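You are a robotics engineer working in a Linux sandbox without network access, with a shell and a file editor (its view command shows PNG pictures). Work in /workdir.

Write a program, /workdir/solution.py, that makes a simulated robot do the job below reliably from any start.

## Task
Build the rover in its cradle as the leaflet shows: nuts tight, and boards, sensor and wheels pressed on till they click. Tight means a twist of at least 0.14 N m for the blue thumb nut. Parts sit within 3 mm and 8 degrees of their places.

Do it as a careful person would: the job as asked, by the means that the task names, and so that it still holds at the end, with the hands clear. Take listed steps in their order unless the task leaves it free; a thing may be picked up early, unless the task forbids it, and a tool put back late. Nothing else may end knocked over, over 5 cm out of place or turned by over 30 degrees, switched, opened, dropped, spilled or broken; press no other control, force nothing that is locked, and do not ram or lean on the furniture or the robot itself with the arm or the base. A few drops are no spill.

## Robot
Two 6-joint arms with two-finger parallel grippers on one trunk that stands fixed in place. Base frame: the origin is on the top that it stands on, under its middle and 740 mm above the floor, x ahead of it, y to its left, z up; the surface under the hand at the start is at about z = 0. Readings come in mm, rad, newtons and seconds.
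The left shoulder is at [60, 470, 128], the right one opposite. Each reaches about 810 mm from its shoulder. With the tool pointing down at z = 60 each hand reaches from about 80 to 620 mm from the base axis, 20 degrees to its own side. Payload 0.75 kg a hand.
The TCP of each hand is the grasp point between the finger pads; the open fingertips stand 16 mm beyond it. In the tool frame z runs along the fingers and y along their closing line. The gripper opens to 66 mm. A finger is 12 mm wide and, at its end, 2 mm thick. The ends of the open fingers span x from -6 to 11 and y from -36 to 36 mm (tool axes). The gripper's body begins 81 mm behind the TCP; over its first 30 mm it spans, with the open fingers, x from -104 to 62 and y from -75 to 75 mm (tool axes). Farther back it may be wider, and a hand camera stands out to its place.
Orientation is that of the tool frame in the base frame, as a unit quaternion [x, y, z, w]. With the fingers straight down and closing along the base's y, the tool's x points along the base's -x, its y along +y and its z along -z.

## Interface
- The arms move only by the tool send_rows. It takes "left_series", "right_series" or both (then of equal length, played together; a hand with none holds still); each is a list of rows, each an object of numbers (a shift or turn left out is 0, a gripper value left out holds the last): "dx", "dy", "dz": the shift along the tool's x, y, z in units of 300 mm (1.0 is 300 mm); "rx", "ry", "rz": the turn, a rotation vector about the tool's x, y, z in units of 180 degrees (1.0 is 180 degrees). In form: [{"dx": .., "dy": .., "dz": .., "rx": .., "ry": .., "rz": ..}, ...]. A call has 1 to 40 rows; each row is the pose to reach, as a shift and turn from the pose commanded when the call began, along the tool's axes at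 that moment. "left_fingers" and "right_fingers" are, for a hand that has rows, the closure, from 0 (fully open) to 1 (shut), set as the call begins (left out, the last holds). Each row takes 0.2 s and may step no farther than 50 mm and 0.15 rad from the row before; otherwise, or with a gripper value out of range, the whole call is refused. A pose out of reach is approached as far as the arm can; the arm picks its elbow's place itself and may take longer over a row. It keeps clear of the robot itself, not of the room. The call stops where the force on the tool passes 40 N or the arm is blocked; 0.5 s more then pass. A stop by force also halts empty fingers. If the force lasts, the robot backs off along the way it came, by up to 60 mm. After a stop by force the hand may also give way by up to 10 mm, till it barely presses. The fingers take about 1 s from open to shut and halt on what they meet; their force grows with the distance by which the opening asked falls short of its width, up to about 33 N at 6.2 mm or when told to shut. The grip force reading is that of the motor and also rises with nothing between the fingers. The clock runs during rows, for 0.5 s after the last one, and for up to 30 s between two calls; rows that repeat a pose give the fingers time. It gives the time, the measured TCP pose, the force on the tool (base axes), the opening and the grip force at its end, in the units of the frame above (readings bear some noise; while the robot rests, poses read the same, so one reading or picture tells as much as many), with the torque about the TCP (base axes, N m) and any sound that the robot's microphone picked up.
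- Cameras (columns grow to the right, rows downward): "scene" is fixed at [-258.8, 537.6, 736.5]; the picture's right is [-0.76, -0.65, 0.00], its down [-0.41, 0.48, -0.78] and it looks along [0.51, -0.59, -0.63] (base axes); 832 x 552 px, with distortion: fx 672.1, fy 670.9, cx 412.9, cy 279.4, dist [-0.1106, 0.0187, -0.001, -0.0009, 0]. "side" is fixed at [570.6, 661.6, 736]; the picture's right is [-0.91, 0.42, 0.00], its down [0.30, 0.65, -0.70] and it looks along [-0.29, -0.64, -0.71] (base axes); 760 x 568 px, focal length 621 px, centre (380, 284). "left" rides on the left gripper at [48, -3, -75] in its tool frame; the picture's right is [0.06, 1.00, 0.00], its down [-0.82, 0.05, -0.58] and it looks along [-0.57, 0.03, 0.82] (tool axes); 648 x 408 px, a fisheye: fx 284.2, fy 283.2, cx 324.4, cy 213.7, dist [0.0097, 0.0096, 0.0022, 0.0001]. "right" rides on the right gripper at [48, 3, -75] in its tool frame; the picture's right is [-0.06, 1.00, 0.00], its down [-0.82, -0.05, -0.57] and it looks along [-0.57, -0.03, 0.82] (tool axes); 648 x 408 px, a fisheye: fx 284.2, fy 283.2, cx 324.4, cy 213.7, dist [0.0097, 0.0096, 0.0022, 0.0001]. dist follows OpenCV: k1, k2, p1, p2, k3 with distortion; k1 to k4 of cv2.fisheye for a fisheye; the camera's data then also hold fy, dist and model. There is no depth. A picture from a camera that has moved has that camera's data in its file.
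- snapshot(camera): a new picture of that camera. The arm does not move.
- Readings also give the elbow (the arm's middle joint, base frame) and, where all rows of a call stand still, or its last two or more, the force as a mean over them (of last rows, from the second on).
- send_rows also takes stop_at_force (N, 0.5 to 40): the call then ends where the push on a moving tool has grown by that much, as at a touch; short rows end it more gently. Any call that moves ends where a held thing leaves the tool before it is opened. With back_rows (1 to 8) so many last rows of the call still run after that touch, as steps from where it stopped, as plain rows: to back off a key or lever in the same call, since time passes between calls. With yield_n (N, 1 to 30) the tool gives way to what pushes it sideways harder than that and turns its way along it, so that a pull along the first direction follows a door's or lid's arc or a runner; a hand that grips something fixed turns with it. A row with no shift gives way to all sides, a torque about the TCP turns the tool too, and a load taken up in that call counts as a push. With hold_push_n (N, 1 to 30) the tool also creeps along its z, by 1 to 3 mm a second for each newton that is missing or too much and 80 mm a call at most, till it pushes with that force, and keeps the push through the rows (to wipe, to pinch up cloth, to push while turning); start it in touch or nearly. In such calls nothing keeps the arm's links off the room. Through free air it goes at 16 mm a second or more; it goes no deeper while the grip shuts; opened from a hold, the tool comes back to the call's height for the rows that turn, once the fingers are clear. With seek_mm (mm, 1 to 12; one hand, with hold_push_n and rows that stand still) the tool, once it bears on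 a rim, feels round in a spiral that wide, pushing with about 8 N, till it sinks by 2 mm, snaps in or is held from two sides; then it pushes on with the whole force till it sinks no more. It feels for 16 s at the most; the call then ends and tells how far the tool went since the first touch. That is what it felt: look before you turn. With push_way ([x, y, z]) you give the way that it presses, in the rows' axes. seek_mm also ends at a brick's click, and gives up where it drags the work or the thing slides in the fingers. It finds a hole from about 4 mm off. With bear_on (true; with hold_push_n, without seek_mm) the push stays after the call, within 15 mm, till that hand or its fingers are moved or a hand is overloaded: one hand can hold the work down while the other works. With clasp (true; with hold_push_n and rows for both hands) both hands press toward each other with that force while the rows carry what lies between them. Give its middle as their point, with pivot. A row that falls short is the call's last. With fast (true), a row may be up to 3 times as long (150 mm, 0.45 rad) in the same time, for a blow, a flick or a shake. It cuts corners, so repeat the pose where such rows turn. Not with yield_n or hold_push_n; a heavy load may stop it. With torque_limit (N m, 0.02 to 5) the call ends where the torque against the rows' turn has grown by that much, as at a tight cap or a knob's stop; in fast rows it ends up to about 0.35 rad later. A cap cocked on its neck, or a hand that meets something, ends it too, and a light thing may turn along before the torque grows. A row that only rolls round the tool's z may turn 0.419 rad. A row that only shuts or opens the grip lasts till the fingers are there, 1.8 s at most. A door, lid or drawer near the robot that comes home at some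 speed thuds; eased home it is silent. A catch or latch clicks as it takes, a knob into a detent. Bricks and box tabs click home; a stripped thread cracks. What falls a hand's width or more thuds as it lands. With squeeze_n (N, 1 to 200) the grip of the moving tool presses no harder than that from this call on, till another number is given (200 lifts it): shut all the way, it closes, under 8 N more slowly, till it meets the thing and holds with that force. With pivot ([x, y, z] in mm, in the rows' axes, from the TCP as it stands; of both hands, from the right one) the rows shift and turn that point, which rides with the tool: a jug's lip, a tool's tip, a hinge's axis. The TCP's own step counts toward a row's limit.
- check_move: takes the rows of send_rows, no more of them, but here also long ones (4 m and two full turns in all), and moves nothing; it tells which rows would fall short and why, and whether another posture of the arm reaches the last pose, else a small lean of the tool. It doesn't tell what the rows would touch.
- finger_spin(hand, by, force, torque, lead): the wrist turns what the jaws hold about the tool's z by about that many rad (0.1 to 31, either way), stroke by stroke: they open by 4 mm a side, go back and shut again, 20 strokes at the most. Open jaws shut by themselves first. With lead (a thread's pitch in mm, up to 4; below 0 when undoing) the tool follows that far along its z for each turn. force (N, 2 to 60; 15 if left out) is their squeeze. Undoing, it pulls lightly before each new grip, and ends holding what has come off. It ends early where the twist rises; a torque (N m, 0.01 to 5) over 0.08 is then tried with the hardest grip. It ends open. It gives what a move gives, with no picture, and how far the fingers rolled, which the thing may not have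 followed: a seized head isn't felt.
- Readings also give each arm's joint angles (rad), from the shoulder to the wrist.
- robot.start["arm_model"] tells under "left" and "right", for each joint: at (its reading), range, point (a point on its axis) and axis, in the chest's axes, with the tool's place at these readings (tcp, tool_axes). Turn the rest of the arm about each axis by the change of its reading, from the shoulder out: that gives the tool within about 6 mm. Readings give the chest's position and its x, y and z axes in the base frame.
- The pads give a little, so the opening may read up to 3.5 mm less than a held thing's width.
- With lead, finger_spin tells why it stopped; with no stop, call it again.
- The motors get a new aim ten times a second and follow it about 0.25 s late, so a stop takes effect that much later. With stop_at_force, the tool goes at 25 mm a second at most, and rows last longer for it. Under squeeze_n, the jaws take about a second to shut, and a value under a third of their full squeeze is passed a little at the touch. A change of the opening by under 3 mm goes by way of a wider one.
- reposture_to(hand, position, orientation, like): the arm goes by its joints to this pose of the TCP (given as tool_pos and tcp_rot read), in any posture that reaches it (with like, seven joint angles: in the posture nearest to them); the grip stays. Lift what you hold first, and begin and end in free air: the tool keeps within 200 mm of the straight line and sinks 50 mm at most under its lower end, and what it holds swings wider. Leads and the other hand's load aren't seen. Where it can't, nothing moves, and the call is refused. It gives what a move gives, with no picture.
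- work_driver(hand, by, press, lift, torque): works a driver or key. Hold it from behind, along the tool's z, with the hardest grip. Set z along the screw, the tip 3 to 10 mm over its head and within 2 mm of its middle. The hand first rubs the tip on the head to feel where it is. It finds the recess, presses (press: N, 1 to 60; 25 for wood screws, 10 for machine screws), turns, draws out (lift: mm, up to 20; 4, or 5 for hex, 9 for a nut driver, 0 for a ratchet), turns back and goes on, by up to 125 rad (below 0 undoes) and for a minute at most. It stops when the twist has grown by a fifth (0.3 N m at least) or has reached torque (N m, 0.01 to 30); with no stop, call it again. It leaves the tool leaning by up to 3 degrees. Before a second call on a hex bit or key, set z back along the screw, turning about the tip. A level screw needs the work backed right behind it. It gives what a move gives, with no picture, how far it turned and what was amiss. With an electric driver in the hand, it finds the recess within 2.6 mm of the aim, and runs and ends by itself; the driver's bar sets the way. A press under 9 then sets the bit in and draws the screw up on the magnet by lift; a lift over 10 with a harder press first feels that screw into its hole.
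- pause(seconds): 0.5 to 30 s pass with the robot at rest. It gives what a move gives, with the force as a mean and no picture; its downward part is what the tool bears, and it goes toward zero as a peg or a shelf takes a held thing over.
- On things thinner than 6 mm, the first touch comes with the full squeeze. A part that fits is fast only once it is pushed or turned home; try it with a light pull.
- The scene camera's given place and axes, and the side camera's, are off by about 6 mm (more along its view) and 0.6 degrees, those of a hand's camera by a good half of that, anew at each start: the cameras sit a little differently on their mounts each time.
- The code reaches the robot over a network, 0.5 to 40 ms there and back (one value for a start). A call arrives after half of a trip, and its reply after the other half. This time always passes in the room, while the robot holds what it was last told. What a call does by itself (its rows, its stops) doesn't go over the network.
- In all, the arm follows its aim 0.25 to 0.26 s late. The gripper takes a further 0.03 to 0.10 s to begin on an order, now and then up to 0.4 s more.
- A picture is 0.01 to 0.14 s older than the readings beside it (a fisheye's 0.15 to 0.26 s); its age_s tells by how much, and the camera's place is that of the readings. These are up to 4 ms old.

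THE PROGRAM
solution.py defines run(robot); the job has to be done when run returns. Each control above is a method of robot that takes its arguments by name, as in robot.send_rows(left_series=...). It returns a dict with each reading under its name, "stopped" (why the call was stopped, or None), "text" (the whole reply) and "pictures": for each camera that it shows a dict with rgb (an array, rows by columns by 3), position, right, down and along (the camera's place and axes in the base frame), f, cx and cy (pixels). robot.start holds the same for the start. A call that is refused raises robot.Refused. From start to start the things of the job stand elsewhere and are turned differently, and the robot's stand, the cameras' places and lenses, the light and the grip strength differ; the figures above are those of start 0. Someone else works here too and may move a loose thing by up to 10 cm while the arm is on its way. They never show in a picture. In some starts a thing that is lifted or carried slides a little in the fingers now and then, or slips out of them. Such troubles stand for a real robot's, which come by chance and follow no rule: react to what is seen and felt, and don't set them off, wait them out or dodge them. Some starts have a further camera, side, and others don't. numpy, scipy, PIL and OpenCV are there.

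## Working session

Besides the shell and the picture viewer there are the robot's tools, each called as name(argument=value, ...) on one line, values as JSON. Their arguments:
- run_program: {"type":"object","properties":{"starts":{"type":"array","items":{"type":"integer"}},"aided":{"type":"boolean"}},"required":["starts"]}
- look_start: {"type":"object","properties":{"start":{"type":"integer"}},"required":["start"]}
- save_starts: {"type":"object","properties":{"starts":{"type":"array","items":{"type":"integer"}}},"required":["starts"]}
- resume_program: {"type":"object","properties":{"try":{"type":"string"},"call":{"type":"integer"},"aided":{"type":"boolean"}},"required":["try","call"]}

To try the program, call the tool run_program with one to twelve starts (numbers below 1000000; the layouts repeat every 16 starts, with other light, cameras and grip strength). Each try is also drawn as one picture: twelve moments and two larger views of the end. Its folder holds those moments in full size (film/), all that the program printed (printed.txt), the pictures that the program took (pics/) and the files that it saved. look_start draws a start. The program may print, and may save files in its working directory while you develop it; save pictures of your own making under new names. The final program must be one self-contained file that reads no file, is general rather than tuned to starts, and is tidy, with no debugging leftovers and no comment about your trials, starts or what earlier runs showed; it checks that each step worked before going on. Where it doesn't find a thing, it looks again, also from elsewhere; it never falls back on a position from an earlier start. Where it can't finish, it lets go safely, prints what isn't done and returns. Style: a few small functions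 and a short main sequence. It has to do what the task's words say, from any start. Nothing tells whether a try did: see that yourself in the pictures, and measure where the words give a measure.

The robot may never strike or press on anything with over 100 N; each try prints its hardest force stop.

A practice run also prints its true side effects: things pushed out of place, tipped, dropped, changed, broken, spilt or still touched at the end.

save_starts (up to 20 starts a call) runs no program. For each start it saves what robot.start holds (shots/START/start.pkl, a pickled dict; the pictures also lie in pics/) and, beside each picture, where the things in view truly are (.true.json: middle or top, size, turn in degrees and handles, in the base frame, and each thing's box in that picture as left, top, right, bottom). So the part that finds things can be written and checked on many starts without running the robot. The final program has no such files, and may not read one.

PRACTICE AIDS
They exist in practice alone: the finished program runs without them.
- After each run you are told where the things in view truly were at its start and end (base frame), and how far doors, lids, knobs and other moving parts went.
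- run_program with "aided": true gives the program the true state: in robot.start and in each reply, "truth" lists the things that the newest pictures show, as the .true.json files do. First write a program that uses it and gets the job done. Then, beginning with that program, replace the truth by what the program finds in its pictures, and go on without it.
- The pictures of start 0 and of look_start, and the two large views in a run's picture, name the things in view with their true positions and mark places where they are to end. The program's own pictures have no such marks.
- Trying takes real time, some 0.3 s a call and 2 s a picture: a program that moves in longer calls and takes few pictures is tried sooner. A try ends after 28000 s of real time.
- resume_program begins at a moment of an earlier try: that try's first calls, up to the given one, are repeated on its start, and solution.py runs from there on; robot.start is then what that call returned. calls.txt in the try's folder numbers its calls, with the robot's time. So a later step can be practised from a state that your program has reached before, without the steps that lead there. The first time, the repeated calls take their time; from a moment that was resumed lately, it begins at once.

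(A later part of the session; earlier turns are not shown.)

```bash
cd /workdir; cat dev/src/1_geometry.py dev/src/2_view.py dev/src/3_parts.py
```

```text
"""Builds the rover of the leaflet. Lengths are in mm, poses are 4 x 4 matrices."""
from contextlib import suppress
from dataclasses import dataclass
from functools import cached_property, lru_cache
from itertools import chain, islice, product, takewhile

import cv2
import numpy as np
from scipy.optimize import least_squares
from scipy.spatial.transform import Rotation

inv, norm = np.linalg.inv, np.linalg.norm
Z = np.array([0., 0, 1])


class Setback(Exception):
    """A step did not work out."""


# ---------------------------------------------------------------- poses

def pose(position=(0, 0, 0), rotvec=(0, 0, 0)):
    T = np.eye(4)
    T[:3, :3] = cv2.Rodrigues(np.array(rotvec, float))[0]
    T[:3, 3] = position
    return T


def shift(x=0, y=0, z=0):
    return pose((x, y, z))


def turn(x=0, y=0, z=0):
    """A rotation, given as a rotation vector in degrees."""
    return pose(rotvec=np.radians([x, y, z]))


def rotvec(T):
    return Rotation.from_matrix(T[:3, :3]).as_rotvec()


def apply(T, points):
    return np.asarray(points) @ T[:3, :3].T + T[:3, 3]


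def difference(A, B):
    """Shift and rotation vector, in the outer axes, that take pose B to pose A."""
    return np.r_[A[:3, 3] - B[:3, 3], rotvec(A[:3, :3] @ B[:3, :3].T)]


def moved(T, step):
    out = pose(rotvec=step[3:]) @ T
    out[:3, 3] = T[:3, 3] + step[:3]
    return out


def unit(v):
    return v / (norm(v, axis=-1, keepdims=True) + 1e-12)


def doubt(mm, degrees, axes=np.eye(4)):
    """The information matrix of a pose that is known to so many mm and degrees in the given axes."""
    spread = np.r_[np.ones(3) * mm, np.ones(3) * np.radians(degrees)]
    R = np.kron(np.eye(2), axes[:3, :3])
    return R @ np.diag(spread ** -2) @ R.T


# ---------------------------------------------------------------- shapes

COLOURS = {
    "table": (105, 125, 135), "red": (185, 40, 28), "black": (38, 34, 32), "wood": (185, 145, 90),
    "yellow": (185, 150, 20), "steel": (150, 145, 140), "white": (200, 195, 182), "blue": (25, 70, 140),
    "orange": (185, 80, 25), "green": (30, 105, 50), "purple": (75, 35, 110), "mint": (55, 145, 90),
    "hole": (45, 45, 45), "vague": (0, 0, 0)}
PALETTE = np.array(list(COLOURS.values()), np.float32)
VAGUE = len(COLOURS) - 1
OPPONENT = np.array([[.2, .2, .2], [.7, -.7, 0], [.4, .4, -.8]], np.float32)


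def prism(colour, outline, low, high, axis=2, top=None):
    """A convex outline drawn out along an axis, tapering to another outline if one is given."""
    rings = [np.roll(np.c_[ring, np.full(len(ring), level)], axis + 1, axis=1)
             for ring, level in ((outline, low), (outline if top is None else top, high))]
    order = 1 if cv2.contourArea(np.float32(outline), True) > 0 else -1
    return list(COLOURS).index(colour), rings[0][::order], rings[1][::order]


def arc(a, b, radius, start=0, sweep=345, count=24):
    angles = np.radians(np.linspace(start, start + sweep, count))
    return np.c_[a + radius * np.cos(angles), b + radius * np.sin(angles)]


def oblong(x0, x1, y0, y1, radius=0):
    (x0, x1), (y0, y1), r = sorted((x0, x1)), sorted((y0, y1)), radius
    corners = [(x1 - r, y1 - r), (x0 + r, y1 - r), (x0 + r, y0 + r), (x1 - r, y0 + r)]
    return np.vstack([arc(*c, r, 90 * k, 90, 4 if r else 1) for k, c in enumerate(corners)])


def box(colour, x0, x1, y0, y1, z0, z1, radius=0):
    return prism(colour, oblong(x0, x1, y0, y1, radius), z0, z1)


def bevelled(colour, wide, narrow, low, high, bevel):
    return [prism(colour, narrow, low, low + bevel, top=wide), prism(colour, wide, low + bevel, high - bevel),
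            prism(colour, wide, high - bevel, high, top=narrow)]


def cushion(colour, x0, x1, half_width, height, radius):
    cut = .586 * radius
    return bevelled(colour, oblong(x0, x1, -half_width, half_width, radius),
                    oblong(x0 + cut, x1 - cut, cut - half_width, half_width - cut, radius - cut), 0, height, cut)


def rod(colour, a, b, radius, low, high, axis=2):
    return prism(colour, arc(a, b, radius * 1.005), low, high, axis)


class Shape:
    """A rigid set of coloured convex prisms, with sample points along their edges."""

    def __init__(self, prisms, spacing=1.5):
        self.prisms = prisms
        self.colours = np.array([p[0] for p in prisms])
        planes, samples = [], []
        for index, (colour, low, high) in enumerate(prisms):
            up = unit(np.cross(low[1] - low[0], low[2] - low[1]))
            sides = unit(np.cross(np.roll(low, -1, 0) - low, high - low))
            planes.append(np.c_[np.vstack([sides, up, -up]), np.r_[(sides * low).sum(1), up @ high[0], -up @ low[0]]])
            ups = np.tile(up, (len(low), 1))
            start = np.vstack([low, high, low])
            run = np.vstack([np.roll(low, -1, 0), np.roll(high, -1, 0), high]) - start
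            faces = np.c_[np.vstack([sides] * 3), np.vstack([-ups, ups, np.roll(sides, 1, 0)])]
            counts = (norm(run, axis=1) / spacing + .77).astype(int) * (colour != VAGUE)
            edge = np.repeat(np.arange(len(run)), counts)
            share = (np.arange(len(edge)) - (np.cumsum(counts) - counts)[edge] + .5) / counts[edge]
            samples.append(np.c_[start[edge] + run[edge] * share[:, None], unit(run[edge]), faces[edge],
                                 np.full(len(edge), index)])
        self.planes = planes
        self.points, self.tangents, self.face_a, self.face_b, owner = np.split(np.vstack(samples), [3, 6, 9, 12], 1)
        self.owner = owner[:, 0].astype(int)
        corners = [np.vstack(p[1:]) for p in prisms]
        self.middles = np.array([(c.min(0) + c.max(0)) / 2 for c in corners])
        self.radii = np.array([norm(c - m, axis=1).max() for c, m in zip(corners, self.middles)])

    def joined(self, other, T):
        return Shape(self.prisms + [(colour, apply(T, low), apply(T, high)) for colour, low, high in other.prisms])

    def gap(self, T, points, most):
        """About how close the points come to the shape when it has pose T."""
        points = apply(inv(T), points)
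        beside = norm(self.middles - np.clip(self.middles, points.min(0), points.max(0)), axis=1) - self.radii
        return min([most] + [(self.planes[k][:, :3] @ points.T - self.planes[k][:, 3:]).max(0).min()
                             for k in np.flatnonzero(beside < most)])

    def cast(self, T, eye, rays):
        """Depth and colour of what unit rays from the eye meet when the shape has pose T."""
        eye, rays = apply(inv(T), eye), rays @ T[:3, :3]
        depth, colour = np.full(len(rays), np.inf), np.zeros(len(rays), int)
        offsets = self.middles - eye
        close = (offsets ** 2).sum(1) - np.maximum(rays @ offsets.T, 0) ** 2 < self.radii ** 2
        for index in np.flatnonzero(close.any(0)):
            which, planes = np.flatnonzero(close[:, index]), self.planes[index]
            slope = planes[:, :3] @ rays[which].T + 1e-12
            reach = (planes[:, 3] - planes[:, :3] @ eye)[:, None] / slope
            enter, leave = np.where(slope < 0, reach, 0).max(0), np.where(slope > 0, reach, np.inf).min(0)
            hit = (enter < leave) & (enter < depth[which])
            depth[which[hit]], colour[which[hit]] = enter[hit], self.colours[index]
        return depth, colour


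# ---------------------------------------------------------------- pictures

SPOT_COLOURS = {    # least and most hue (from magenta on), saturation and value
    "red": ((15, .45, 60), (42, 1, 999)), "orange": ((43, .62, 60), (62, 1, 999)), "yellow": ((67, .62, 70), (92, 1, 999)),
    "green": ((125, .35, 35), (195, 1, 999)), "blue": ((228, .52, 45), (262, 1, 999)), "purple": ((282, .3, 35), (335, 1, 999)),
    "white": ((0, 0, 105), (150, .3, 999)), "black": ((0, 0, 0), (360, .45, 72))}


def tint(rgb):
    """Colour coordinates in which shading counts little."""
    level = rgb.mean(-1, keepdims=True) + 20
    return np.concatenate([rgb @ OPPONENT[1:].T / level, .25 * np.log(level)], -1)


@dataclass
class Match:
    pose: np.ndarray
    score: float
    information: np.ndarray = 0


def best(matches):
    return max(matches, key=lambda match: match.score, default=Match(None, 0))


class View:
    """A picture of a hand camera, with the camera's pose and the things (shape, pose) that may block the sight."""

    def __init__(self, picture, camera, blinds=()):
        self.picture, self.camera, self.eye, self.blinds = picture, camera, camera[:3, 3], list(blinds)
        self.rgb = cv2.GaussianBlur(np.ascontiguousarray(picture["rgb"], np.float32), (0, 0), .6)
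        self.features = self.rgb @ OPPONENT.T
        self.focal = np.array([picture["f"], picture["fy"]])
        self.centre = np.array([picture["cx"], picture["cy"]])
        self.lens = np.r_[picture["dist"][::-1], 1]

    def project(self, points):
        points = (points - self.eye) @ self.camera[:3, :3]
        radius = norm(points[..., :2], axis=-1, keepdims=True) + 1e-9
        angle = np.arctan2(radius, points[..., 2:])
        return self.centre + self.focal * points[..., :2] * angle * np.polyval(self.lens, angle ** 2) / radius

    def rays(self, pixels):
        flat = (pixels - self.centre) / self.focal
        angle = radius = norm(flat, axis=-1, keepdims=True) + 1e-9
        for _ in range(5):
            angle = radius / np.polyval(self.lens, angle ** 2)
        return np.concatenate([flat * np.sin(angle) / radius, np.cos(angle)], -1) @ self.camera[:3, :3].T

    def shows(self, pixels, margin=4):
        inside = ((pixels > margin) & (pixels < np.array(self.rgb.shape[1::-1]) - margin)).all(-1)
        return inside & (norm((pixels - self.centre) / self.focal, axis=-1) < 1.08)

    def cast(self, scene, pixels):
        rays = self.rays(pixels)
        depths, colours = map(np.array, zip(*[shape.cast(T, self.eye, rays) for shape, T in [*scene, *self.blinds]]))
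        return depths.min(0), colours[depths.argmin(0), np.arange(len(rays))]

    def outline(self, shape, T, others):
        """The shape's visible colour edges: points, pixels, outward normals and expected colour steps."""
        sight = shape.points - apply(inv(T), self.eye)
        which = np.flatnonzero((sight * shape.face_a).sum(1) * (sight * shape.face_b).sum(1) < 0)
        which = which[self.shows(self.project(apply(T, shape.points[which])))]
        points = apply(T, shape.points[which])
        pixels = self.project(points)
        along = self.project(points + .1 * shape.tangents[which] @ T[:3, :3].T) - pixels
        normals = unit(along[:, ::-1] * [1, -1])
        outward = self.project(points + .1 * (shape.face_a + shape.face_b)[which] @ T[:3, :3].T) - pixels
        normals *= np.sign((normals * outward).sum(1))[:, None]
        depth, colour = self.cast([(shape, T), *others], np.vstack([pixels + k * normals for k in (0, -1.2, 1.2, 3)]))
        (_, inner, outer, beyond), own = colour.reshape(4, len(which)), shape.colours[shape.owner[which]]
        keep = (depth[:len(which)] > norm(points - self.eye, axis=1) - .5) & (inner == own)
        keep &= (outer != own) & (beyond != own) & (outer != VAGUE) & (beyond != VAGUE)
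        return points[keep], pixels[keep], normals[keep], unit((PALETTE[outer] - PALETTE[own])[keep] @ OPPONENT.T)

    def edge_offsets(self, pixels, normals, steps, reach):
        """How far along each normal the expected colour step lies, and how clear it is (0 to 1)."""
        offsets = np.arange(-reach - 2, reach + 3)
        line = pixels[:, None] + offsets[:, None] * normals[:, None]
        across = (normals[:, ::-1] * [1, -1])[:, None]
        profile = sum(cv2.remap(self.features, (line + k * across).astype(np.float32), None, cv2.INTER_CUBIC,
                                borderMode=cv2.BORDER_REPLICATE) for k in (-1, 0, 1)) / 3
        gradient = profile[:, 2:] - profile[:, :-2]
        size = norm(gradient, axis=2)
        before, here, after = size[:, :-2], size[:, 1:-1], size[:, 2:]
        agreement = (gradient[:, 1:-1] * steps[:, None]).sum(2) / (here + 1e-6)
        clarity = np.clip((agreement - .3) / .4, 0, 1) * here ** 2 / (here ** 2 + 100)
        clarity *= (here >= before) & (here > after) & (here > 4)
        peak = np.arange(len(pixels)), (clarity * here ** .3 * (1 - .5 * (offsets[2:-2] / (reach + 1)) ** 2)).argmax(1)
        fraction = (before - after)[peak] / (2 * (before - 2 * here + after)[peak] - 1e-6)
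        return offsets[2:-2][peak[1]] + np.clip(fraction, -.5, .5), clarity[peak]

    def sensitivity(self, points, T, normals):
        """Pixels that edge points move along their normals for each of the six motions of pose T."""
        pixels = self.project(points)
        slope = np.stack([((self.project(points + d) - pixels) * normals).sum(1) * 100 for d in np.eye(3) / 100], 1)
        return np.c_[slope, np.cross(points - T[:3, 3], slope)]

    def fit(self, shape, guess, prior, others=(), widest=12, start=None):
        """Pull the shape onto the picture's edges, looking as many pixels around as widest says."""
        T = guess if start is None else start
        for reach in [r for r in (24, 16, 12, 8, 5, 3, 2) if r <= widest]:
            points, pixels, normals, steps = self.outline(shape, T, others)
            if len(points) < 10:
                return Match(guess, 0)
            offsets, clarity = self.edge_offsets(pixels, normals, steps, reach)
            J, step = self.sensitivity(points, T, normals), np.zeros(6)
            pull = prior @ difference(guess, T)
            for scale in np.geomspace(reach * .7, max(reach * .15, .45), 6):
                weight = clarity / (1 + ((offsets - J @ step) / scale / 1.5) ** 2) ** 2 / (2 * scale) ** 2
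                information = J.T @ (J * weight[:, None])
                step = np.linalg.solve(information + prior, J.T @ (weight * offsets) + pull)
            T = moved(T, step)
        return Match(T, np.mean((abs(offsets - J @ step) < 1) & (clarity > .2)), information)

    @cached_property
    def balanced(self):
        """The picture with its colours scaled so that the table has its usual one."""
        pixels = self.rgb[:170:3, 170:-170:3].reshape(-1, 3)
        table = pixels[(pixels[:, 0] < pixels[:, 1]) & (pixels[:, 0] > 45)]
        return self.rgb * PALETTE[0] / np.median(np.vstack([table, PALETTE[0]]), 0)

    def ground(self, pixel, height):
        ray = self.rays(pixel)
        return self.eye + ray * (height - self.eye[2]) / min(ray[2], -.01)

    def colours(self, points):
        return cv2.remap(self.balanced, np.float32([self.project(points)]), None, cv2.INTER_LINEAR)[0]

    def bare(self, points):
        """Whether the picture shows plain table at all of the points."""
        return abs(tint(self.colours(points)) - tint(PALETTE[0]))[:, :2].max() < .09

    def patches(self, colour):
        """Middle and area, in pixels, of each patch of this colour."""
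        hsv = cv2.cvtColor(self.balanced, cv2.COLOR_RGB2HSV)
        hsv[..., 0] = (hsv[..., 0] + 30) % 360
        mask = cv2.inRange(hsv, *SPOT_COLOURS[colour])
        count, labels = cv2.connectedComponents(cv2.dilate(mask, np.ones((4, 4))))
        areas, *sums = (np.bincount(labels[rows, columns], weights, count) for weights in (None, columns, rows))
        return [(np.array(total) / area, area) for area, *total in zip(areas, *sums) if area > 20]

    def likeness(self, part, T, others, patch=None):
        """How well the picture agrees with the part at pose T, or moved from there onto a patch of its colour."""
        corners = self.project(apply(T, part.shape.points[::5]))
        low, high = np.clip([corners.min(0) - 6, corners.max(0) + 6], 0, self.rgb.shape[1::-1]).astype(int)
        step = int(np.prod(high - low) ** .5 / 30) + 1
        grid = np.mgrid[low[0] - step:high[0] + 2 * step:step, low[1] - step:high[1] + 2 * step:step].T
        pixels = grid.reshape(-1, 2)
        depth, colour = part.shape.cast(T, self.eye, self.rays(pixels))
        near = cv2.dilate(np.isfinite(depth).astype(np.uint8).reshape(grid.shape[:2]), np.ones((5, 5))).ravel() > 0
        if patch:
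            own = pixels[colour == list(COLOURS).index(part.colour)]
            if not .25 * len(own) < patch[1] / step ** 2 < 2 * len(own):
                return Match(T, 0)
            height = apply(T, part.shape.points).mean(0)[2]
            T = pose(self.ground(patch[0], height) - self.ground(own.mean(0), height)) @ T
            pixels = pixels + (patch[0] - own.mean(0)).round().astype(int)
        seen = near & (colour != VAGUE) & self.shows(pixels)
        seen[seen] = self.cast(others, pixels[seen])[0] >= depth[seen]
        if len(set(colour[seen])) < 2:
            return Match(T, 0)
        real, ideal = (unit((t - t.mean(0)).ravel()) for t in (tint(self.balanced[pixels[seen, 1], pixels[seen, 0]]),
                                                               tint(PALETTE[colour[seen]])))
        return Match(T, real @ ideal * (seen.sum() / (near & (colour != VAGUE)).sum()) ** .3)

    def refine(self, part, guesses, others, prior):
        """The best of the likeliest guesses, each fitted to the edges and judged by both edges and colours."""
        matches = []
        for guess in sorted(guesses, key=lambda guess: -guess.score)[:4]:
            if guess.score > .4:
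                match = self.fit(part.shape, guess.pose, prior, others, min(part.shape.radii.max() / 5 + 3, 24))
                match.score = self.likeness(part, match.pose, others).score * match.score ** .5
                matches.append(match)
        return best(matches)

    def find(self, part, others, rests=None):
        """Matches of the part, lying in one of the ways given, to each patch of its colour."""
        prior = doubt((8, 8, 1 + part.tilt), (part.tilt, part.tilt, 10))
        for patch, rest in product(self.patches(part.colour), rests or part.rests):
            middle = apply(rest, part.shape.points.mean(0))
            spot = self.ground(patch[0], middle[2])
            size = patch[1] ** .5 * norm(spot - self.eye) / self.focal[0] / part.shape.radii.max()
            if .2 < size < 2.5 and norm(spot - self.eye) < 520:
                yaws = range(0, 360 // len(part.turns) if abs(rest[2, 2]) > .5 else 360, 15)
                poses = [pose(spot) @ turn(z=yaw) @ pose(-middle) @ rest for yaw in yaws]
                yield self.refine(part, [self.likeness(part, T, (), patch) for T in poses], others, prior)


# ---------------------------------------------------------------- the kit

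SIDES = (-1, 1)
DOWN = turn(y=180)
PINCH, FINGERTIP = np.array([3, 0, 12]), np.array([3.4, 0, 16.4])    # in the tool frame
PLATE_HEIGHT = 34
MIDDLE = 11.6
STUDS = (MIDDLE - 58, MIDDLE + 58)
POSTS = list(product((-31, 31), (-16, 16)))
THREAD = 4.9    # how far a nut runs down its stud
TIGHT = .14     # N m
ROUND = range(0, 360, 15)


@dataclass(eq=False)
class Part:
    """A part's frame has its origin in the middle of its underside; it goes into its seat along -z."""
    name: str
    shape: Shape
    colour: str                  # what it is spotted by
    seat: np.ndarray = None      # its place on the chassis
    travel: float = 0            # from the first touch to the seat
    handle: tuple = (0, 0, 0)    # where the fingers hold it, closing along y
    width: float = 0
    slides: tuple = (0,)         # how far along x from the handle they may hold it too
    pitches: tuple = (0, -10, 10, -20, 20, -30, 30, -40)
    turns: tuple = (0,)          # turns about z that leave it the same
    rests: tuple = (np.eye(4),)  # the ways it can lie on the table
    tilt: float = .5             # how many degrees it may be off those
    fastening: str = ""
    crown: tuple = None          # where a fingertip presses it home, if the grip must not
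    pose: np.ndarray = None      # where it was last seen

    @property
    def home(self):
        return self.seat @ shift(z=-THREAD * (self.fastening == "thread"))

    @property
    def falls(self):
        """The ways it can lie when it has toppled."""
        tipped = [self.rests[0] @ turn(y=90 * side) for side in SIDES]
        return tuple(shift(z=-apply(T, self.shape.points)[:, 2].min()) @ T for T in tipped)

    def grips(self, leans=(0,), pitches=None):
        flips = (0,) if 180 in self.turns else (0, 180)
        return [shift(slide) @ pose(self.handle) @ turn(z=flip) @ turn(y=pitch) @ turn(x=lean) @ DOWN @ pose(-PINCH)
                for slide, pitch, flip, lean in product(self.slides, pitches or self.pitches, flips, leans)]


def pocket(x0, x1, y0, y1, height, wall=2.4):
    y0, y1 = sorted((y0, y1))
    section = np.array([(wall, 0), (0, 0), (0, height - 1.7), (1.15, height), (wall, height)])
    return ([prism("black", section * [s, 1] + [y, 0], x0 - wall, x1 + wall, 0) for s, y in zip(SIDES, (y0, y1))] +
            [prism("black", (section * [s, 1] + [x, 0])[:, ::-1], y0 - wall, y1 + wall, 1)
             for s, x in zip(SIDES, (x0, x1))])


def chassis():
    outline = np.vstack([[(-63.5, 55), (-86.5, 33.9), (-86.5, -33.9), (-63.5, -55)],
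                         arc(80.7, -49.2, 5.8, -90, 90, 5), arc(80.7, 49.2, 5.8, 0, 90, 5)])
    prisms = [prism("red", outline, -4.3, 0), *pocket(-81.85, -63.1, -23.35, 23.35, 4.5),
              *pocket(-22.95, 46.25, -17.6, 17.6, 5.6)]
    for s, x in zip(SIDES, STUDS):
        prisms += [*pocket(6.05, 72.25, s * 32.9, s * 52.2, 6.6, 2.6), box("black", 61.8, 73.9, s * 28.8, s * 31.2, 0, 15.4),
                   rod("vague", x, 0, 2.2, 0, 28.6), rod("steel", x, 0, 2.5, 28.6, 36.5)]
    return Part("chassis", Shape(prisms, 2), "red", rests=(shift(z=PLATE_HEIGHT),), tilt=12)


def motor(side):
    can = np.vstack([arc(0, 11.1, 10, start, 96, 6) for start in (42, 222)])
    shape = Shape([*cushion("yellow", -4.3, 32.5, 9.15, 22.2, 2.2), prism("yellow", oblong(-8, 8, 1.45, 20.75, 1), -11.6, -4.3, 0),
                   prism("steel", can, -27.4, -11.6, 0), prism("black", can, -32.5, -27.4, 0),
                   rod("white", 11.1, 21.6, 2.45, *sorted((side * 9.15, side * 22.8)), 1)], 1)
    return Part(f"{hand_of(side)} motor", shape, "yellow", shift(39.1, side * 42.5), 6.6, (6, 0, 14), 18.6)


def battery():
    shape = Shape([*cushion("blue", -33.8, 33.8, 16.75, 17.85, 5.2), box("white", -25.1, 25.1, -11.05, 11.05, 17.75, 17.95)], 1.2)
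    return Part("battery", shape, "blue", shift(MIDDLE), 5.6, (0, 0, 12), 34, (0, -18, 18), turns=(0, 180))


def sleeve(name, x):
    shape = Shape([rod("white", 0, 0, 6.55, 0, 22.6), rod("hole", 0, 0, 2.95, 22.5, 22.62)], .8)
    return Part(name, shape, "white", shift(x), 36.6, (0, 0, 14), 13, turns=ROUND)


def deck():
    shape = Shape([box("white", -70, 70, -28, 28, 0, 5, 7.4), box("white", 28, 58, -52, 52, 0, 5, 4),
                   *[rod("hole", s * 58, 0, 2.9, 4.9, 5.02) for s in SIDES],
                   *[rod("black", *at, 3.4, 5, 9) for at in POSTS], *[rod("black", *at, 1.36, 9, 13.5) for at in POSTS]])
    return Part("deck", shape, "white", shift(MIDDLE, 0, 22.5), 14, (5, 0, 3.5), 56, (0, -20, -40, 13),
                rests=(shift(), shift(z=10)), tilt=5)


def nut(name, x):
    shape = Shape([rod("blue", 0, 0, 10.75, 4, 13), rod("blue", 0, 0, 6.2, 0, 4), rod("black", 0, 0, 2.5, 12.9, 13.02)], .7)
    return Part(name, shape, "blue", shift(x, 0, 27.5 + THREAD), 4.2, (-1.5, 0, 7.5), 22, turns=ROUND, fastening="thread")


def sensor():
    shape = Shape([box("orange", -8.9, 9, -22.9, 22.9, 0, 6.2), box("orange", 4.1, 9, -22.9, 22.9, 6.2, 27.9),
                   box("blue", 2.2, 4.1, -22.6, 22.6, 7.2, 27.4), *[rod("steel", s * 13.1, 17, 8, -9.2, 2.2, 0) for s in SIDES],
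                   *[rod("vague", s * 13.1, 17, 7, -9.3, -9.2, 0) for s in SIDES]], 1)
    return Part("sensor", shape, "orange", shift(-72.5), 4.5, (2.5, 0, 20), 45.8, fastening="click")


def controller():
    shape = Shape([box("green", -36, 36, -27, 27, 0, 1.6, 2), box("steel", 22.2, 37.6, -7.1, 7.1, 1.6, 8.6),
                   *[box("black", -23.4, 23.4, s * 21.4, s * 27, 1.6, 10) for s in SIDES],
                   *[rod("table", *at, 1.77, 1.5, 1.62) for at in POSTS]], 1.2)
    return Part("controller", shape, "green", shift(MIDDLE, 0, 31.5), 4.5, (0, 0, 6.5), 54, (0, -15, 15), fastening="click")


def shield():
    shape = Shape([box("purple", -30, 30, -27, 27, 8.4, 10, 2), box("black", 7.5, 23.8, -7.9, 7.9, 10, 17.6),
                   *[box("mint", -11.85, 11.85, s * 19.4, s * 26.9, 10, 19.9) for s in SIDES],
                   *[box("vague", -23, 23, s * 22, s * 26, 0, 8.4) for s in SIDES],
                   *[rod("vague", -18, s * 6, 4, 10, 19) for s in SIDES]], 1.2)
    return Part("shield", shape, "purple", shift(MIDDLE, 0, 35.6), 7.3, (0, 0, 13), 54, fastening="click", crown=(-1, 0, 10))


def wheel(side):
    shape = Shape([*bevelled("black", arc(0, 0, 28.15), arc(0, 0, 26.8), 0, 19.2, 1.5),
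                   rod("yellow", 0, 0, 21.6, -.1, 0), rod("yellow", 0, 0, 21.6, 19.2, 19.3)])
    return Part(f"{hand_of(side)} wheel", shape, "black", shift(60.5, side * 59, 11.1) @ turn(x=-90 * side), 7,
                (4, 0, 9.6), 56, pitches=(-90, -100, -80), turns=ROUND,
                rests=(shift(z=28) @ turn(x=-90 * side) @ turn(z=90),), fastening="click")


def bore_side(T, view, seat):
    """A wheel's pose, turned over if need be: by the dark bore if a face shows squarely, else as it is in its seat."""
    both = [T, T @ shift(z=19.2) @ turn(y=180)]
    squareness = T[:3, 2] @ unit(T[:3, 3] - view.eye)
    if abs(T[2, 2]) < .6:
        return max(both, key=lambda U: U[:3, 2] @ seat[:3, 2])
    facing, averted = both if squareness > 0 else both[::-1]
    middle, hub = (view.colours(apply(facing, np.c_[arc(0, 0, radius), np.zeros(24)])).mean() for radius in (1, 4))
    return facing if middle < .8 * hub else averted


def hand_of(side):
    return "left" if side > 0 else "right"


@lru_cache(None)
def fingers(opening):
    half = opening / 2
    return Shape([piece for s in SIDES for piece in (
        prism("black", oblong(-18.1, 16.5, s * (half + 4.9), s * (half + 26)), -29.6, 16.4,
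              top=oblong(-1.6, 8.4, s * (half + .4), s * (half + 2.3))),
        box("vague", -32, 24, s * (half + 4.9), s * (half + 36), -90, -29.6))], 1)


@lru_cache(None)
def hand_points(opening):
    """Points on the fingers, and on the rest of the hand."""
    body = [box("black", x0, x1, y0, y1, -111, -81) for x0, x1 in ((-104, -50), (0, 62)) for y0, y1 in ((-75, -25), (25, 75))]
    behind = [box("black", -104, 62, -25, 25, -111, -81), box("black", -125, 62, -25, 25, -150, -111),
              box("black", -35, 35, -35, 35, -235, -111)]
    solid = [(1, low, high) for _, low, high in fingers(opening).prisms]
    return Shape(solid, 3).points, Shape(body + behind, 12).points


def furniture():
    """The pole and the feet of the arms."""
    return Shape([rod("black", 0, 0, 53, 0, 50), prism("black", arc(0, 0, 42), 50, 100, top=arc(-5, 0, 33)),
                  prism("black", arc(-10, 0, 25), 100, 500, top=arc(-140, 0, 25)),
                  *[rod("black", 60, s * 470, *size) for s in SIDES for size in ((100, 0, 95), (50, 95, 160))]], 50)


def cradle():
    return Shape([box("wood", -100, 100, -50, 50, -36, -29), box("wood", -58, 24, -77, 77, -36, -29),
                  box("wood", -93, 93, -20, 20, -36, 0), *[box("wood", x, x + 14, -62, 62, -36, 2) for x in (-46, 9)]], 50)


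def stand():
    return Shape([box("wood", -27, 27, -21, 21, 0, 10)], 50)


def leaflet():
    return Part("leaflet", Shape([prism("white", np.array([(0, 0), (0, 8), (265, 180), (265, 172)]), -210, 210, 1)], 6), "white")


def kit():
    """The parts in the leaflet's order."""
    ends = list(zip(("front", "rear"), STUDS))
    return [*map(motor, SIDES), battery(), *[sleeve(f"{end} sleeve", x) for end, x in ends], deck(),
            *[nut(f"{end} nut", x) for end, x in ends], sensor(), controller(), shield(), *map(wheel, SIDES)]
```

```bash
cd /workdir; cat dev/src/4_arm.py dev/src/5_bench.py dev/src/6_plan.py
```

```text
# ---------------------------------------------------------------- arms

AXES = np.eye(3)[[2, 1, 1, 2, 1, 2]]
LINKS = np.array([(0, 0, 0), (0, 0, 0), (59.55, 0, 300), (0, 0, 300), (0, 0, 0), (0, 0, 199.75)])
LIMITS = np.array([(-2.9, -1.7, .25, -2.9, .15, -2.98), (2.9, 1.19, 3.0, 2.9, 2.15, 2.98)])
STIFFNESS = np.array([55, 200, 190, 48, 55, 12]) * 1000.    # N mm per rad
MOUNTS = {"left": pose((48.4, -2.9, -74.3), (-.4903, -.4616, 1.4603)),
          "right": pose((47.8, 2.4, -75.7), (-.4694, -.4981, 1.575))}


class Arm:
    """One arm, steered by its joints. True angles are the readings plus offsets, which are found by calibration."""

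    def __init__(self, robot, side):
        self.robot, self.side, self.name = robot, side, hand_of(side)
        self.shoulder = np.array([60., 470 * side, 128])
        self.signs = np.array([-side, 1, 1, -side, 1, -side])
        self.offsets, self.mount = np.zeros(6), MOUNTS[self.name]
        self.sense, self.snapped, self.clicks = np.zeros(6), False, 0
        self.part = self.hold = self.first_hold = self.source = None

    def frames(self, angles):
        frames = [shift(*self.shoulder)]
        for link, axis, angle in zip(LINKS, AXES, angles):
            frames.append(frames[-1] @ pose(link, axis * angle))
        return frames[1:]

    def forward(self, angles):
        return self.frames(angles)[-1]

    def jacobian(self, angles):
        frames = np.array(self.frames(angles))
        axes = np.einsum("kij,kj->ki", frames[:, :3, :3], AXES)
        return np.c_[np.cross(axes, frames[-1, :3, 3] - frames[:, :3, 3]), axes].T

    def inverse(self, T, least_bend=.22):
        """Angles for a tool pose. Where the elbow would have to be too straight, the tool leans about its tip."""
        tip, (upper, fore) = apply(T, (0, 0, 12)), norm(LINKS[2:4], axis=1)
        hand, span = apply(T, -LINKS[5]) - tip, self.shoulder - tip
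        reach = (upper + fore) * np.cos((least_bend + self.offsets[2]) / 2)
        widest = np.arccos(np.clip((span @ span + hand @ hand - reach ** 2) / (2 * norm(span) * norm(hand)), -1, 1))
        lean = max(np.arccos(unit(hand) @ unit(span)) - widest, 0)
        T = pose(tip, unit(np.cross(hand, span)) * lean) @ pose(-tip) @ T
        wrist = apply(T, -LINKS[5]) - self.shoulder
        bend = np.arccos(np.clip((wrist @ wrist - upper ** 2 - fore ** 2) / (2 * upper * fore), -1, 1))
        kink, swing = np.arctan2(LINKS[2, 0], LINKS[2, 2]), np.arctan2(wrist[1], wrist[0])
        lift = np.arctan2(norm(wrist[:2]), wrist[2]) - np.arctan2(fore * np.sin(bend), upper + fore * np.cos(bend))
        R = pose(rotvec=(0, -lift - bend, 0)) @ pose(rotvec=(0, 0, -swing)) @ T
        return np.array([swing, lift - kink, bend + kink, np.arctan2(R[1, 2], R[0, 2]), np.arctan2(norm(R[:2, 2]), R[2, 2]),
                         np.arctan2(R[2, 1], -R[2, 0])])

    def allows(self, angles):
        return ((LIMITS[0] < angles - self.offsets) & (angles - self.offsets < LIMITS[1])).all()

    @property
    def tool(self):
        return self.forward(self.reading + self.offsets)

    @property
    def aim(self):
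        return self.forward(self.aimed)

    def order(self, angles, sense):
        """The command that brings the joints to these angles against weight and friction, turning in that sense."""
        fore = 300 * np.sin(angles[1] + angles[2])
        sag = np.array([0, .043 * (306 * np.sin(angles[1] + .2) + fore), .036 * fore, 0, 0, 0])
        friction = np.array([5, 0, 0, 4, 5, 8]) + [0, .65, .85, 0, 0, 0] * sag
        return angles - self.offsets + (friction * sense - sag) / 1000

    def take(self, reply):
        coarse = np.delete(reply[f"{self.name}_joint angles"], 2) * self.signs
        J, rest = self.jacobian(coarse)[:3], reply[f"{self.name}_tool_pos"] - self.forward(coarse)[:3, 3]
        self.reading = coarse + J.T @ np.linalg.solve(J @ J.T + 300 ** 2 * np.eye(3), rest)
        self.push, self.torque = reply[f"{self.name}_force"][2], reply[f"{self.name}_torque"][2]
        self.opening = reply[f"{self.name}_grip_width"]
        self.reply, heard = reply, reply.get("heard") or ""
        self.snapped |= "snap" in heard
        self.clicks += heard.count("snap") - heard.count("pop")

    def restart(self, reply):
        """Take up a known command where the arm stands in free air."""
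        position, quaternion = reply[f"{self.name}_tool_pos"], reply[f"{self.name}_tcp_rot"]
        self.aimed = self.command = self.inverse(pose(position, Rotation.from_quat(quaternion).as_rotvec()))
        self.repeat()

    def repeat(self):
        T = self.forward(self.command)
        self.take(self.robot.reposture_to(hand=self.name, position=T[:3, 3].tolist(),
                                          orientation=Rotation.from_matrix(T[:3, :3]).as_quat().tolist(),
                                          like=np.insert(self.command * self.signs, 2, 0).tolist()))

    def settle(self):
        """Take up a known command again after a stop."""
        self.stay()
        self.command = self.order(self.aimed, 0)
        self.repeat()

    def series(self, commands):
        steps = [inv(self.forward(self.command)) @ self.forward(q) for q in commands]
        rows = [np.r_[T[:3, 3] / 300, rotvec(T) / np.pi].tolist() for T in steps]
        return {f"{self.name}_series": [dict(zip(("dx", "dy", "dz", "rx", "ry", "rz"), row)) for row in rows]}

    def may_reach(self, T):
        """Whether the robot lets the tool go to T, and a little nearer to its own foot."""
        nearer = pose(4 * unit(self.shoulder * (1, 1, 0) - T[:3, 3])) @ shift(z=-3) @ T
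        return "no clear posture" not in self.robot.check_move(**self.series([self.order(self.inverse(nearer), 0)]))["text"]

    def send(self, commands, **options):
        rows = [self.command]
        for command in commands:
            poses = [self.forward(q) for q in np.linspace(rows[-1], command, 5)]
            steps = np.array([difference(a, b) for a, b in zip(poses, poses[1:])])
            count = int(4 * max(norm(steps[:, :3], axis=1).max() / 42, norm(steps[:, 3:], axis=1).max() / .14)) + 1
            rows += list(np.linspace(rows[-1], command, count + 1)[1:])
        for first in range(1, len(rows), 40):
            self.take(self.robot.send_rows(**self.series(rows[first:first + 40]), **options))
            self.command = rows[first:first + 40][-1]
            if self.reply["stopped"] or "out of reach" in self.reply["text"]:
                self.command, self.aimed = self.reading, self.reading + self.offsets
                raise Setback(f"the {self.name} arm was stopped")

    def roll(self, angle, rows=1):
        return self.leg(np.r_[self.aimed[:5], angle + self.offsets[5]], rows)

    def twists(self, angle, push):
        """Roll the wrist to this angle bit by bit, bearing down with the push, and give the torque after each bit."""
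        for stop in np.linspace(self.reading[5], angle, 19)[1:]:
            self.send([q + self.load(-push * Z) for q in self.roll(stop, 2)])
            yield self.torque

    def leg(self, angles, rows=1):
        """Commands for a straight move of the joints from the last aim to a new one."""
        start, self.aimed = self.aimed, angles
        self.sense = np.where(abs(angles - start) > .001, np.sign(angles - start), np.sign(self.sense) / 2)
        return [self.order(q, self.sense) for q in np.linspace(start, angles, rows + 1)[1:]]

    def line(self, T, step=20):
        """Commands for a straight move of the tool, in steps of so many mm."""
        start = self.aim
        change = difference(T, start)
        count = int(norm(change[:3]) / 20) + 1
        rows = int(norm(change[:3]) / count / step) + 1
        return [q for k in range(count) for q in self.leg(self.inverse(moved(start, change * (k + 1) / count)), rows)]

    def move(self, commands, **options):
        self.send(commands + self.leg(self.aimed, 2), **options)

    def approach(self, T, way):
        """Back off and come to T along the way with every joint running steadily, which repeats to a fraction of a mm."""
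        far, near, end = (self.inverse(pose(-way * distance) @ T) for distance in (10, 5, 0))
        sense = np.where(abs(end - far) > .002, np.sign(end - far), (1, 1, 1, -1, -1, 1))
        run_up = near - sense * np.maximum(sense * (near - far), .008)
        back = self.line(pose(way * (way @ (T[:3, 3] - self.aim[:3, 3]) - 10)) @ self.aim)
        self.move(back + self.leg(run_up) * 2 + self.leg(near, 5) + self.leg(end, 4))

    def open(self, opening, squeeze=200):
        self.send([self.command] * 2, squeeze_n=squeeze, **{f"{self.name}_fingers": float(np.clip(1 - opening / 66, 0, 1))})

    def level(self, height):
        """Bring the tool to a height that it has nearly got to."""
        for _ in range(4):
            excess = self.tool[2, 3] - height
            if self.push > 8 and excess > 4:
                raise Setback("the fingers came down on something")
            if excess < -1.5 or excess > 1.5 and self.push < 8:
                self.move(self.leg(self.aimed - self.nudge(Z) * excess, 3))

    def rise(self, height):
        self.move(self.line(shift(z=height) @ self.aim, 6))

    def facing(self, point):
        """Upright axes at the point, with x leading away from the shoulder."""
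        x, y, _ = point - self.shoulder
        return pose(point, (0, 0, np.arctan2(y, x)))

    def gaze(self, point, distance, pitch=0, roll=0, slant=0):
        """The tool pose that has the point in the free half of the camera's picture."""
        axes = self.facing(point) @ turn(x=slant) @ turn(y=pitch) @ turn(z=roll) @ DOWN
        return axes @ pose(apply(turn(y=-18), (0, 0, -distance)) - self.mount[:3, 3])

    def look(self):
        picture = self.robot.snapshot(camera=self.name)["pictures"][self.name]
        return View(picture, self.tool @ self.mount, [(fingers(round(self.opening)), self.tool)])

    def find_fingers(self):
        """Place the camera on the hand by where the open fingers show in its picture."""
        view = self.look()
        view.blinds = []
        match = best(view.fit(fingers(66), self.tool, doubt(4, .35), (), 24, self.tool @ shift(x, y))
                     for x, y in product((-5, 0, 5), repeat=2))
        if match.score > .5:
            self.mount = inv(match.pose) @ view.camera

    def nudge(self, way):
        """Joint steps for a mm along the way, by the fewest joints, so that the others stay stuck where they are."""
        J = self.jacobian(self.aimed)[:3] * ((0, 1, 0, 0, 0, 0) if abs(way[2]) > .7 else (0, 0, 0, 1, 1, 0))
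        step = np.linalg.lstsq(J, way, rcond=None)[0]
        return step / (way @ J @ step)

    def load(self, force):
        """How far the joints must be told beyond where they are to bear on something with this force."""
        return self.jacobian(self.aimed)[:3].T @ force / STIFFNESS

    def stay(self):
        self.aimed, self.sense = self.reading + self.offsets, np.zeros(6)

    def press(self, way, force, shake, aside=0):
        """Build up a force on what the tool touches while the wrist shakes by up to so many rad, and ease off again."""
        load = self.load(force * way + aside)
        firm = self.order(self.reading + self.offsets, np.sign(self.nudge(way).round(5)))
        self.send([firm + load * min(k / 10, 1) + shake * np.sin(k / 6) * np.array([0, 0, 0, np.cos(k), np.sin(k), 2 * np.sin(.6 * k)])
                   for k in range(1, 20)])
        self.stay()
        self.move([])

    def click(self, way):
        """Push along the way, harder and harder, until it snaps, and keep the push."""
        for _ in range(12):
            if not self.snapped:
                self.send([self.command + self.load(more * way) for more in (.6, 1.2, 1.8, 1.8)])


# ---------------------------------------------------------------- the bench

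TRAVEL_HEIGHT = 140
FURNITURE = furniture()
SURVEY = [(210, 55), (210, 110), (210, 5), (440, 15), (470, 52), (450, 88)]    # distance and bearing from a shoulder
CALIBRATION = [(420, -35), (300, -15, 0, 30), (260, -15, 90), (240, -30, 160), (260, 0, 20), (260, -15, -90),
               (300, -15, -20, -30), (250, -30)]


def calibrate(arms, sightings):
    """Set the arms' joint offsets and camera mounts so that all sightings of the chassis agree. Gives its pose."""
    mounts, (_, _, first, _) = [arm.mount for arm in arms], sightings[0]
    yaw = np.arctan2(first.pose[1, 0], first.pose[0, 0])
    weights = [np.linalg.cholesky(inv(inv(match.information) + inv(doubt(.8, .25)))).T for _, _, match, _ in sightings]
    spread = np.tile(np.repeat([.05, .05, .6, .006], 3), 2)

    def adopt(x):
        for arm, mount, own in zip(arms, mounts, x[3:].reshape(2, 12)):
            arm.offsets, arm.mount = own[:6], pose(own[6:9], own[9:]) @ mount
        return pose((*first.pose[:2, 3] + x[:2], PLATE_HEIGHT), (0, 0, yaw + x[2]))

    def errors(x):
        plate = adopt(x)
        return np.concatenate([x[3:] / spread] + [
            weight @ difference(arm.forward(reading + arm.offsets) @ arm.mount @ inv(camera) @ match.pose, plate)
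            for (arm, reading, match, camera), weight in zip(sightings, weights)])

    solution = least_squares(errors, np.zeros(27), loss="soft_l1", x_scale="jac")
    if np.median(abs(solution.fun)) > 1.5:
        raise Setback("the views of the chassis do not agree")
    return adopt(solution.x)


class Bench:
    """What is known of the work place, and the ways to move about in it."""

    def __init__(self, robot, parts):
        self.robot, self.loose, self.fitted = robot, list(parts), []
        self.rover, self.leaflet = chassis(), leaflet()
        self.arms = [Arm(robot, side) for side in SIDES]
        self.busy = self.plate = None
        self.overview, self.fixtures, self.snags = [], [], []

    def things(self, but=None):
        return [(FURNITURE, np.eye(4))] + [(part.shape, part.pose) for part in (self.rover, self.leaflet, *self.loose)
                                           if part.pose is not None and part is not but]

    def add(self, part):
        """Count a part to the rover from now on."""
        self.loose.remove(part)
        self.fitted.append(part)
        self.rover.shape = self.rover.shape.joined(part.shape, part.home)

    def nearest(self, T):
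        return min(self.arms, key=lambda arm: norm(arm.shoulder - T[:3, 3]))

    def clearance(self, points, but=None, most=60):
        return min(points[:, 2].min() + 2, *(shape.gap(T, points, most) for shape, T in self.fixtures + self.things(but)))

    def room(self, arm, route, most=30):
        """The least clearance of the hand and its load along a route through joint angles."""
        points = np.vstack(hand_points(66))[::3]
        if arm.part:
            points = np.vstack([points, apply(arm.hold, arm.part.shape.points[::5])])
        return min(self.clearance(apply(arm.forward(q), points), arm.part, most)
                   for a, b in zip(route, route[1:]) for q in np.linspace(a, b, 2 + int(abs(a - b).max() / .1))[1:])

    def travel(self, arm, T):
        """Take the tool up, across and down to T, with the other arm out of the way."""
        if self.busy not in (arm, None):
            self.park(self.busy)
        self.busy = arm
        rise, fall = (shift(z=max(TRAVEL_HEIGHT - U[2, 3], 0)) @ U for U in (arm.aim, T))
        first, last = arm.inverse(rise), arm.inverse(fall)
        routes = [first, last], [first, *[np.r_[q[0], -.35, 1.95, 0, 1.54, q[5]] for q in (first, last)], last]
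        rooms = [self.room(arm, route) for route in routes]
        pace = 1 if max(rooms) >= 30 else 30
        arm.move(arm.line(rise) + [q for angles in routes[np.argmax(rooms)][1:] for q in arm.leg(angles, pace)] +
                 arm.leg(last, 2) + arm.line(T))

    def park(self, arm):
        self.travel(arm, shift(300, arm.side * 420, 220) @ DOWN)
        self.busy = None

    def look_from(self, arm, poses):
        """A view from the first of the tool poses that is safe, or else from where the hand is."""
        for angles in map(arm.inverse, poses):
            if arm.allows(angles) and self.room(arm, [angles] * 2, 60) >= 60:
                self.travel(arm, arm.forward(angles))
                break
        return arm.look()

    def look_at(self, arm, point, roll, distance=310):
        stands = (0, 5), (0, -5), (20, -15), (70, -25), (110, -35)
        return self.look_from(arm, [arm.gaze(point, distance + more, pitch, roll) for more, pitch in stands])

    def views(self, askew=0):
        for arm, (distance, bearing) in product(self.arms, SURVEY):
            point = apply(pose(arm.shoulder) @ turn(z=-arm.side * (bearing + askew)), (distance, 0, -arm.shoulder[2]))
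            yield self.look_at(arm, point, 4 * askew)

    def prepare(self):
        """Find the chassis, and calibrate both arms on it."""
        for arm in self.arms:
            arm.restart(self.robot.start)
            self.park(arm)
            arm.find_fingers()
        matches = (best(view.find(self.rover, ())) for askew in (0, 15) for view in self.views(askew))
        found = next((match.pose for match in matches if match.score > .5), None)
        if found is None:
            raise Setback("the chassis was not found")
        sightings = []
        for arm, stand in product(self.arms, CALIBRATION):
            view = self.look_from(arm, [arm.gaze(found[:3, 3], *stand)])
            match = best(view.find(self.rover, ()))
            if match.score > .5:
                sightings.append((arm, arm.reading, match, view.camera))
        self.plate = self.rover.pose = calibrate(self.arms, sightings)
        self.fixtures.append((cradle(), self.plate))
        for arm in self.arms:
            arm.aimed = arm.aimed + arm.offsets

    def survey(self):
        """Find the leaflet and the loose parts."""
        self.overview = views = list(self.views())
        places = [shift(x, y) for x in range(300, 700, 20) for y in range(-300, 301, 30)]
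        self.leaflet.pose = best(view.refine(self.leaflet, [view.likeness(self.leaflet, T, ()) for T in places], (),
                                             doubt((20, 20, 1), (.2, .2, 5))) for view in views[4::6]).pose
        self.spot(self.loose, views)
        self.fixtures += [(stand(), pose(apply(part.pose, part.shape.middles[1]) * (1, 1, 0)))
                          for part in self.loose if "wheel" in part.name and part.pose is not None]

    def vacant(self, part, T):
        """Whether no other thing is known to be where the part would be."""
        return all(shape.gap(U, apply(T, part.shape.middles[:1]), 2) >= 2 for shape, U in self.things(part)[1:])

    def spot(self, parts, views, rests=None):
        """Give each of the parts the best match in the views that no other part has."""
        others = self.things()
        matches = [(match, part, view) for part in parts for view in views for match in view.find(part, others, rests)]
        for match, part, view in sorted(matches, key=lambda found: -found[0].score):
            if part.pose is None and match.score > .4 and self.vacant(part, match.pose):
                if len(parts) == 1 or apply(inv(self.plate), match.pose[:3, 3])[1] * part.seat[1, 3] >= 0:
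                    self.note(part, match.pose, view)

    def note(self, part, T, view):
        part.pose = bore_side(T, view, self.plate @ part.seat) if "wheel" in part.name else T

    def compare(self, part, guess, views):
        """The pose near the guess on which two views agree."""
        others, prior = self.things(part), doubt(6, 7)
        first = views[0].fit(part.shape, guess, prior, others, 16)
        second = views[1].fit(part.shape, first.pose, inv(inv(first.information + prior) + inv(doubt(1.5, .7))), others)
        return Match(second.pose, min(first.score, second.score))

    def look_around(self, part, last):
        """Seek a part from close by, around and beneath where it was: upright on the table, toppled, or on the rover."""
        part.pose = None
        below = [shift(z=-drop) @ last for drop in range(0, int(last[2, 3]) + 1, 6)]
        below = [last, *takewhile(lambda T: self.clearance(apply(T, part.shape.points)) > -4, below)]
        views = [self.look_at(self.nearest(last), below[-1][:3, 3], roll, 220) for roll in (-60, 60)]
        rests = [*part.falls, *(shift(z=height) @ part.rests[0] for height in (35, 65))]
        odd = [match.pose for view in views for match in view.find(part, self.things(), rests)
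               if match.score > .3 and self.vacant(part, match.pose)]
        match = best(self.compare(part, guess, views) for guess in below[-5:] + odd)
        self.spot([part], views)
        if match.score > .55 and (part.pose is None or match.score > self.compare(part, part.pose, views).score + .1):
            self.note(part, match.pose, views[1])
        log("around", match.score, last[:3, 3], match.pose[:3, 3], part.pose is not None and difference(part.pose, np.eye(4)))

    def search(self, part):
        """Find a part anew: around where it was, anywhere on the table, or at its seat."""
        if part.pose is not None:
            self.look_around(part, part.pose)
        for askew in (0, 15, -15):
            if part.pose is None:
                self.spot([part], list(self.views(askew)), part.rests + part.falls)
                self.look_around(part, self.rover.pose @ part.seat @ shift(z=part.travel) if part.pose is None else part.pose)
        if part.pose is None:
            raise Setback("it is nowhere to be seen")


# ---------------------------------------------------------------- planning

WIDE, NARROW = 14, 6    # how much the fingers open to take a part, and to leave it


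@dataclass
class Hold:
    """An arm's grip (the tool's pose in the part's frame) on a part that has a certain pose."""
    arm: Arm
    grip: np.ndarray
    pose: np.ndarray
    cost: float

    @cached_property
    def allowed(self):
        return self.arm.may_reach(self.pose @ self.grip)


def total(route):
    return sum(hold.cost for hold in route)


def awkwardness(bench, arm, part, T, slack):
    """How unwelcome it is to hold the part with the tool at T, and to open the fingers by the slack there."""
    slant, raised = np.degrees(np.arccos(np.clip(-T[2, 2], -1, 1))), shift(z=part.travel) @ T
    if slant > 56:
        return np.inf
    angles = arm.inverse(raised)
    lean = np.degrees(norm(difference(arm.forward(angles), raised)[3:]))
    if lean > 3 or not arm.allows(angles) or not arm.allows(arm.inverse(T)):
        return np.inf
    (shut, body), (spread, _) = (hand_points(min(round(part.width) + more, 66)) for more in (0, slack))
    points, back = apply(T, np.vstack([shut, spread, spread[::3] - 45 * Z])), T @ shift(z=-60)
    near = bench.clearance(points, part, 12)
    far = min(bench.clearance(apply(U, body), part, 40) for U in (T, back, shift(z=60) @ T, shift(z=60) @ back))
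    if near < -1 or far < 5:
        return np.inf
    crowding = 30 / (near + 2) + 120 / far + sum(15 * (norm(points - snag, axis=1).min() < 6) for snag in bench.snags)
    return crowding + (slant / 12) ** 2 + 2 * lean + (angles[2] - .19) ** -2 + (angles[5] / 2.8) ** 8


def holds(bench, part, T, takes, slack=WIDE):
    """For each take (an arm and a grip), the possible holds at all poses of the part that are like T, the best first."""
    likes = [T @ turn(z=angle) for angle in part.turns]
    afloat = shift(z=max(-apply(T, part.shape.points)[:, 2].min(), 0))

    def cost(arm, grip, like):
        return awkwardness(bench, arm, part, afloat @ like @ grip, slack) + norm(apply(grip, PINCH) - part.handle) / 3

    groups = [[Hold(arm, grip, like, cost(arm, grip, like)) for like in likes] for arm, grip in takes]
    return [sorted((hold for hold in group if hold.cost < np.inf), key=lambda hold: hold.cost) for group in groups]


def carries(sources, targets):
    """The pairs of holds that share a take, the best first."""
    return sorted(([start, ends[0]] for starts, ends in zip(sources, targets) if ends for start in starts), key=total)


def free_spots(bench, part):
    """Places on the table with room for the part, nearest to both arms first."""
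    size = norm(part.shape.points[:, :2], axis=1).max() + 20
    disc = np.vstack([np.c_[arc(0, 0, radius), np.zeros(24)] for radius in np.arange(size, 0, -8)])
    spots = [(x, y) for x in range(100, 460, 40) for y in range(-340, 341, 40)
             if bench.clearance(disc + (x, y, 10), part) > 10 and any(view.bare(disc + (x, y, 0)) for view in bench.overview)]
    return sorted(spots, key=lambda spot: max(norm(arm.shoulder[:2] - spot) for arm in bench.arms))


def relays(bench, part, takes, targets):
    """Routes by way of a free place, to which a grip that leans aside will do. A slanting one rights a toppled part."""
    grips = part.grips(range(-30, 31, 10))
    if abs(part.pose[2, 2] - part.rests[0][2, 2]) > .5:
        grips = part.grips(pitches=(part.pitches[0] - 50, part.pitches[0] + 40))
    rough = holds(bench, part, part.pose, product(bench.arms, grips))
    sources = sorted(chain(*rough), key=lambda hold: hold.cost)
    sources = list(islice((hold for hold in sources if hold.allowed), 4))
    spots = free_spots(bench, part)
    for spot, yaw in product(spots[:4] + spots[4::8], range(0, 360 // len(part.turns), 45)):
        stop = shift(*spot) @ turn(z=yaw) @ part.rests[0]
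        there = carries([[hold] for hold in sources], holds(bench, part, stop, [(hold.arm, hold.grip) for hold in sources]))
        if there:
            yield from (there[0] + onward for onward in carries(holds(bench, part, stop, takes), targets)[:1])


def plan(bench, part):
    """The holds that bring the part to its seat: two, or four by way of a free place."""
    for arm in bench.arms:
        arm.open(part.width + WIDE)
    takes = list(product(bench.arms, part.grips()))
    targets = holds(bench, part, bench.plate @ part.seat, takes, NARROW)
    direct = carries(holds(bench, part, part.pose, takes), targets)
    routes = list(islice((route for route in direct if route[0].allowed), 1))
    if not routes or total(routes[0]) > 45:
        routes += relays(bench, part, takes, targets)
    if not routes:
        raise Setback("no arm can bring it to its place")
    return min(routes, key=total)
```

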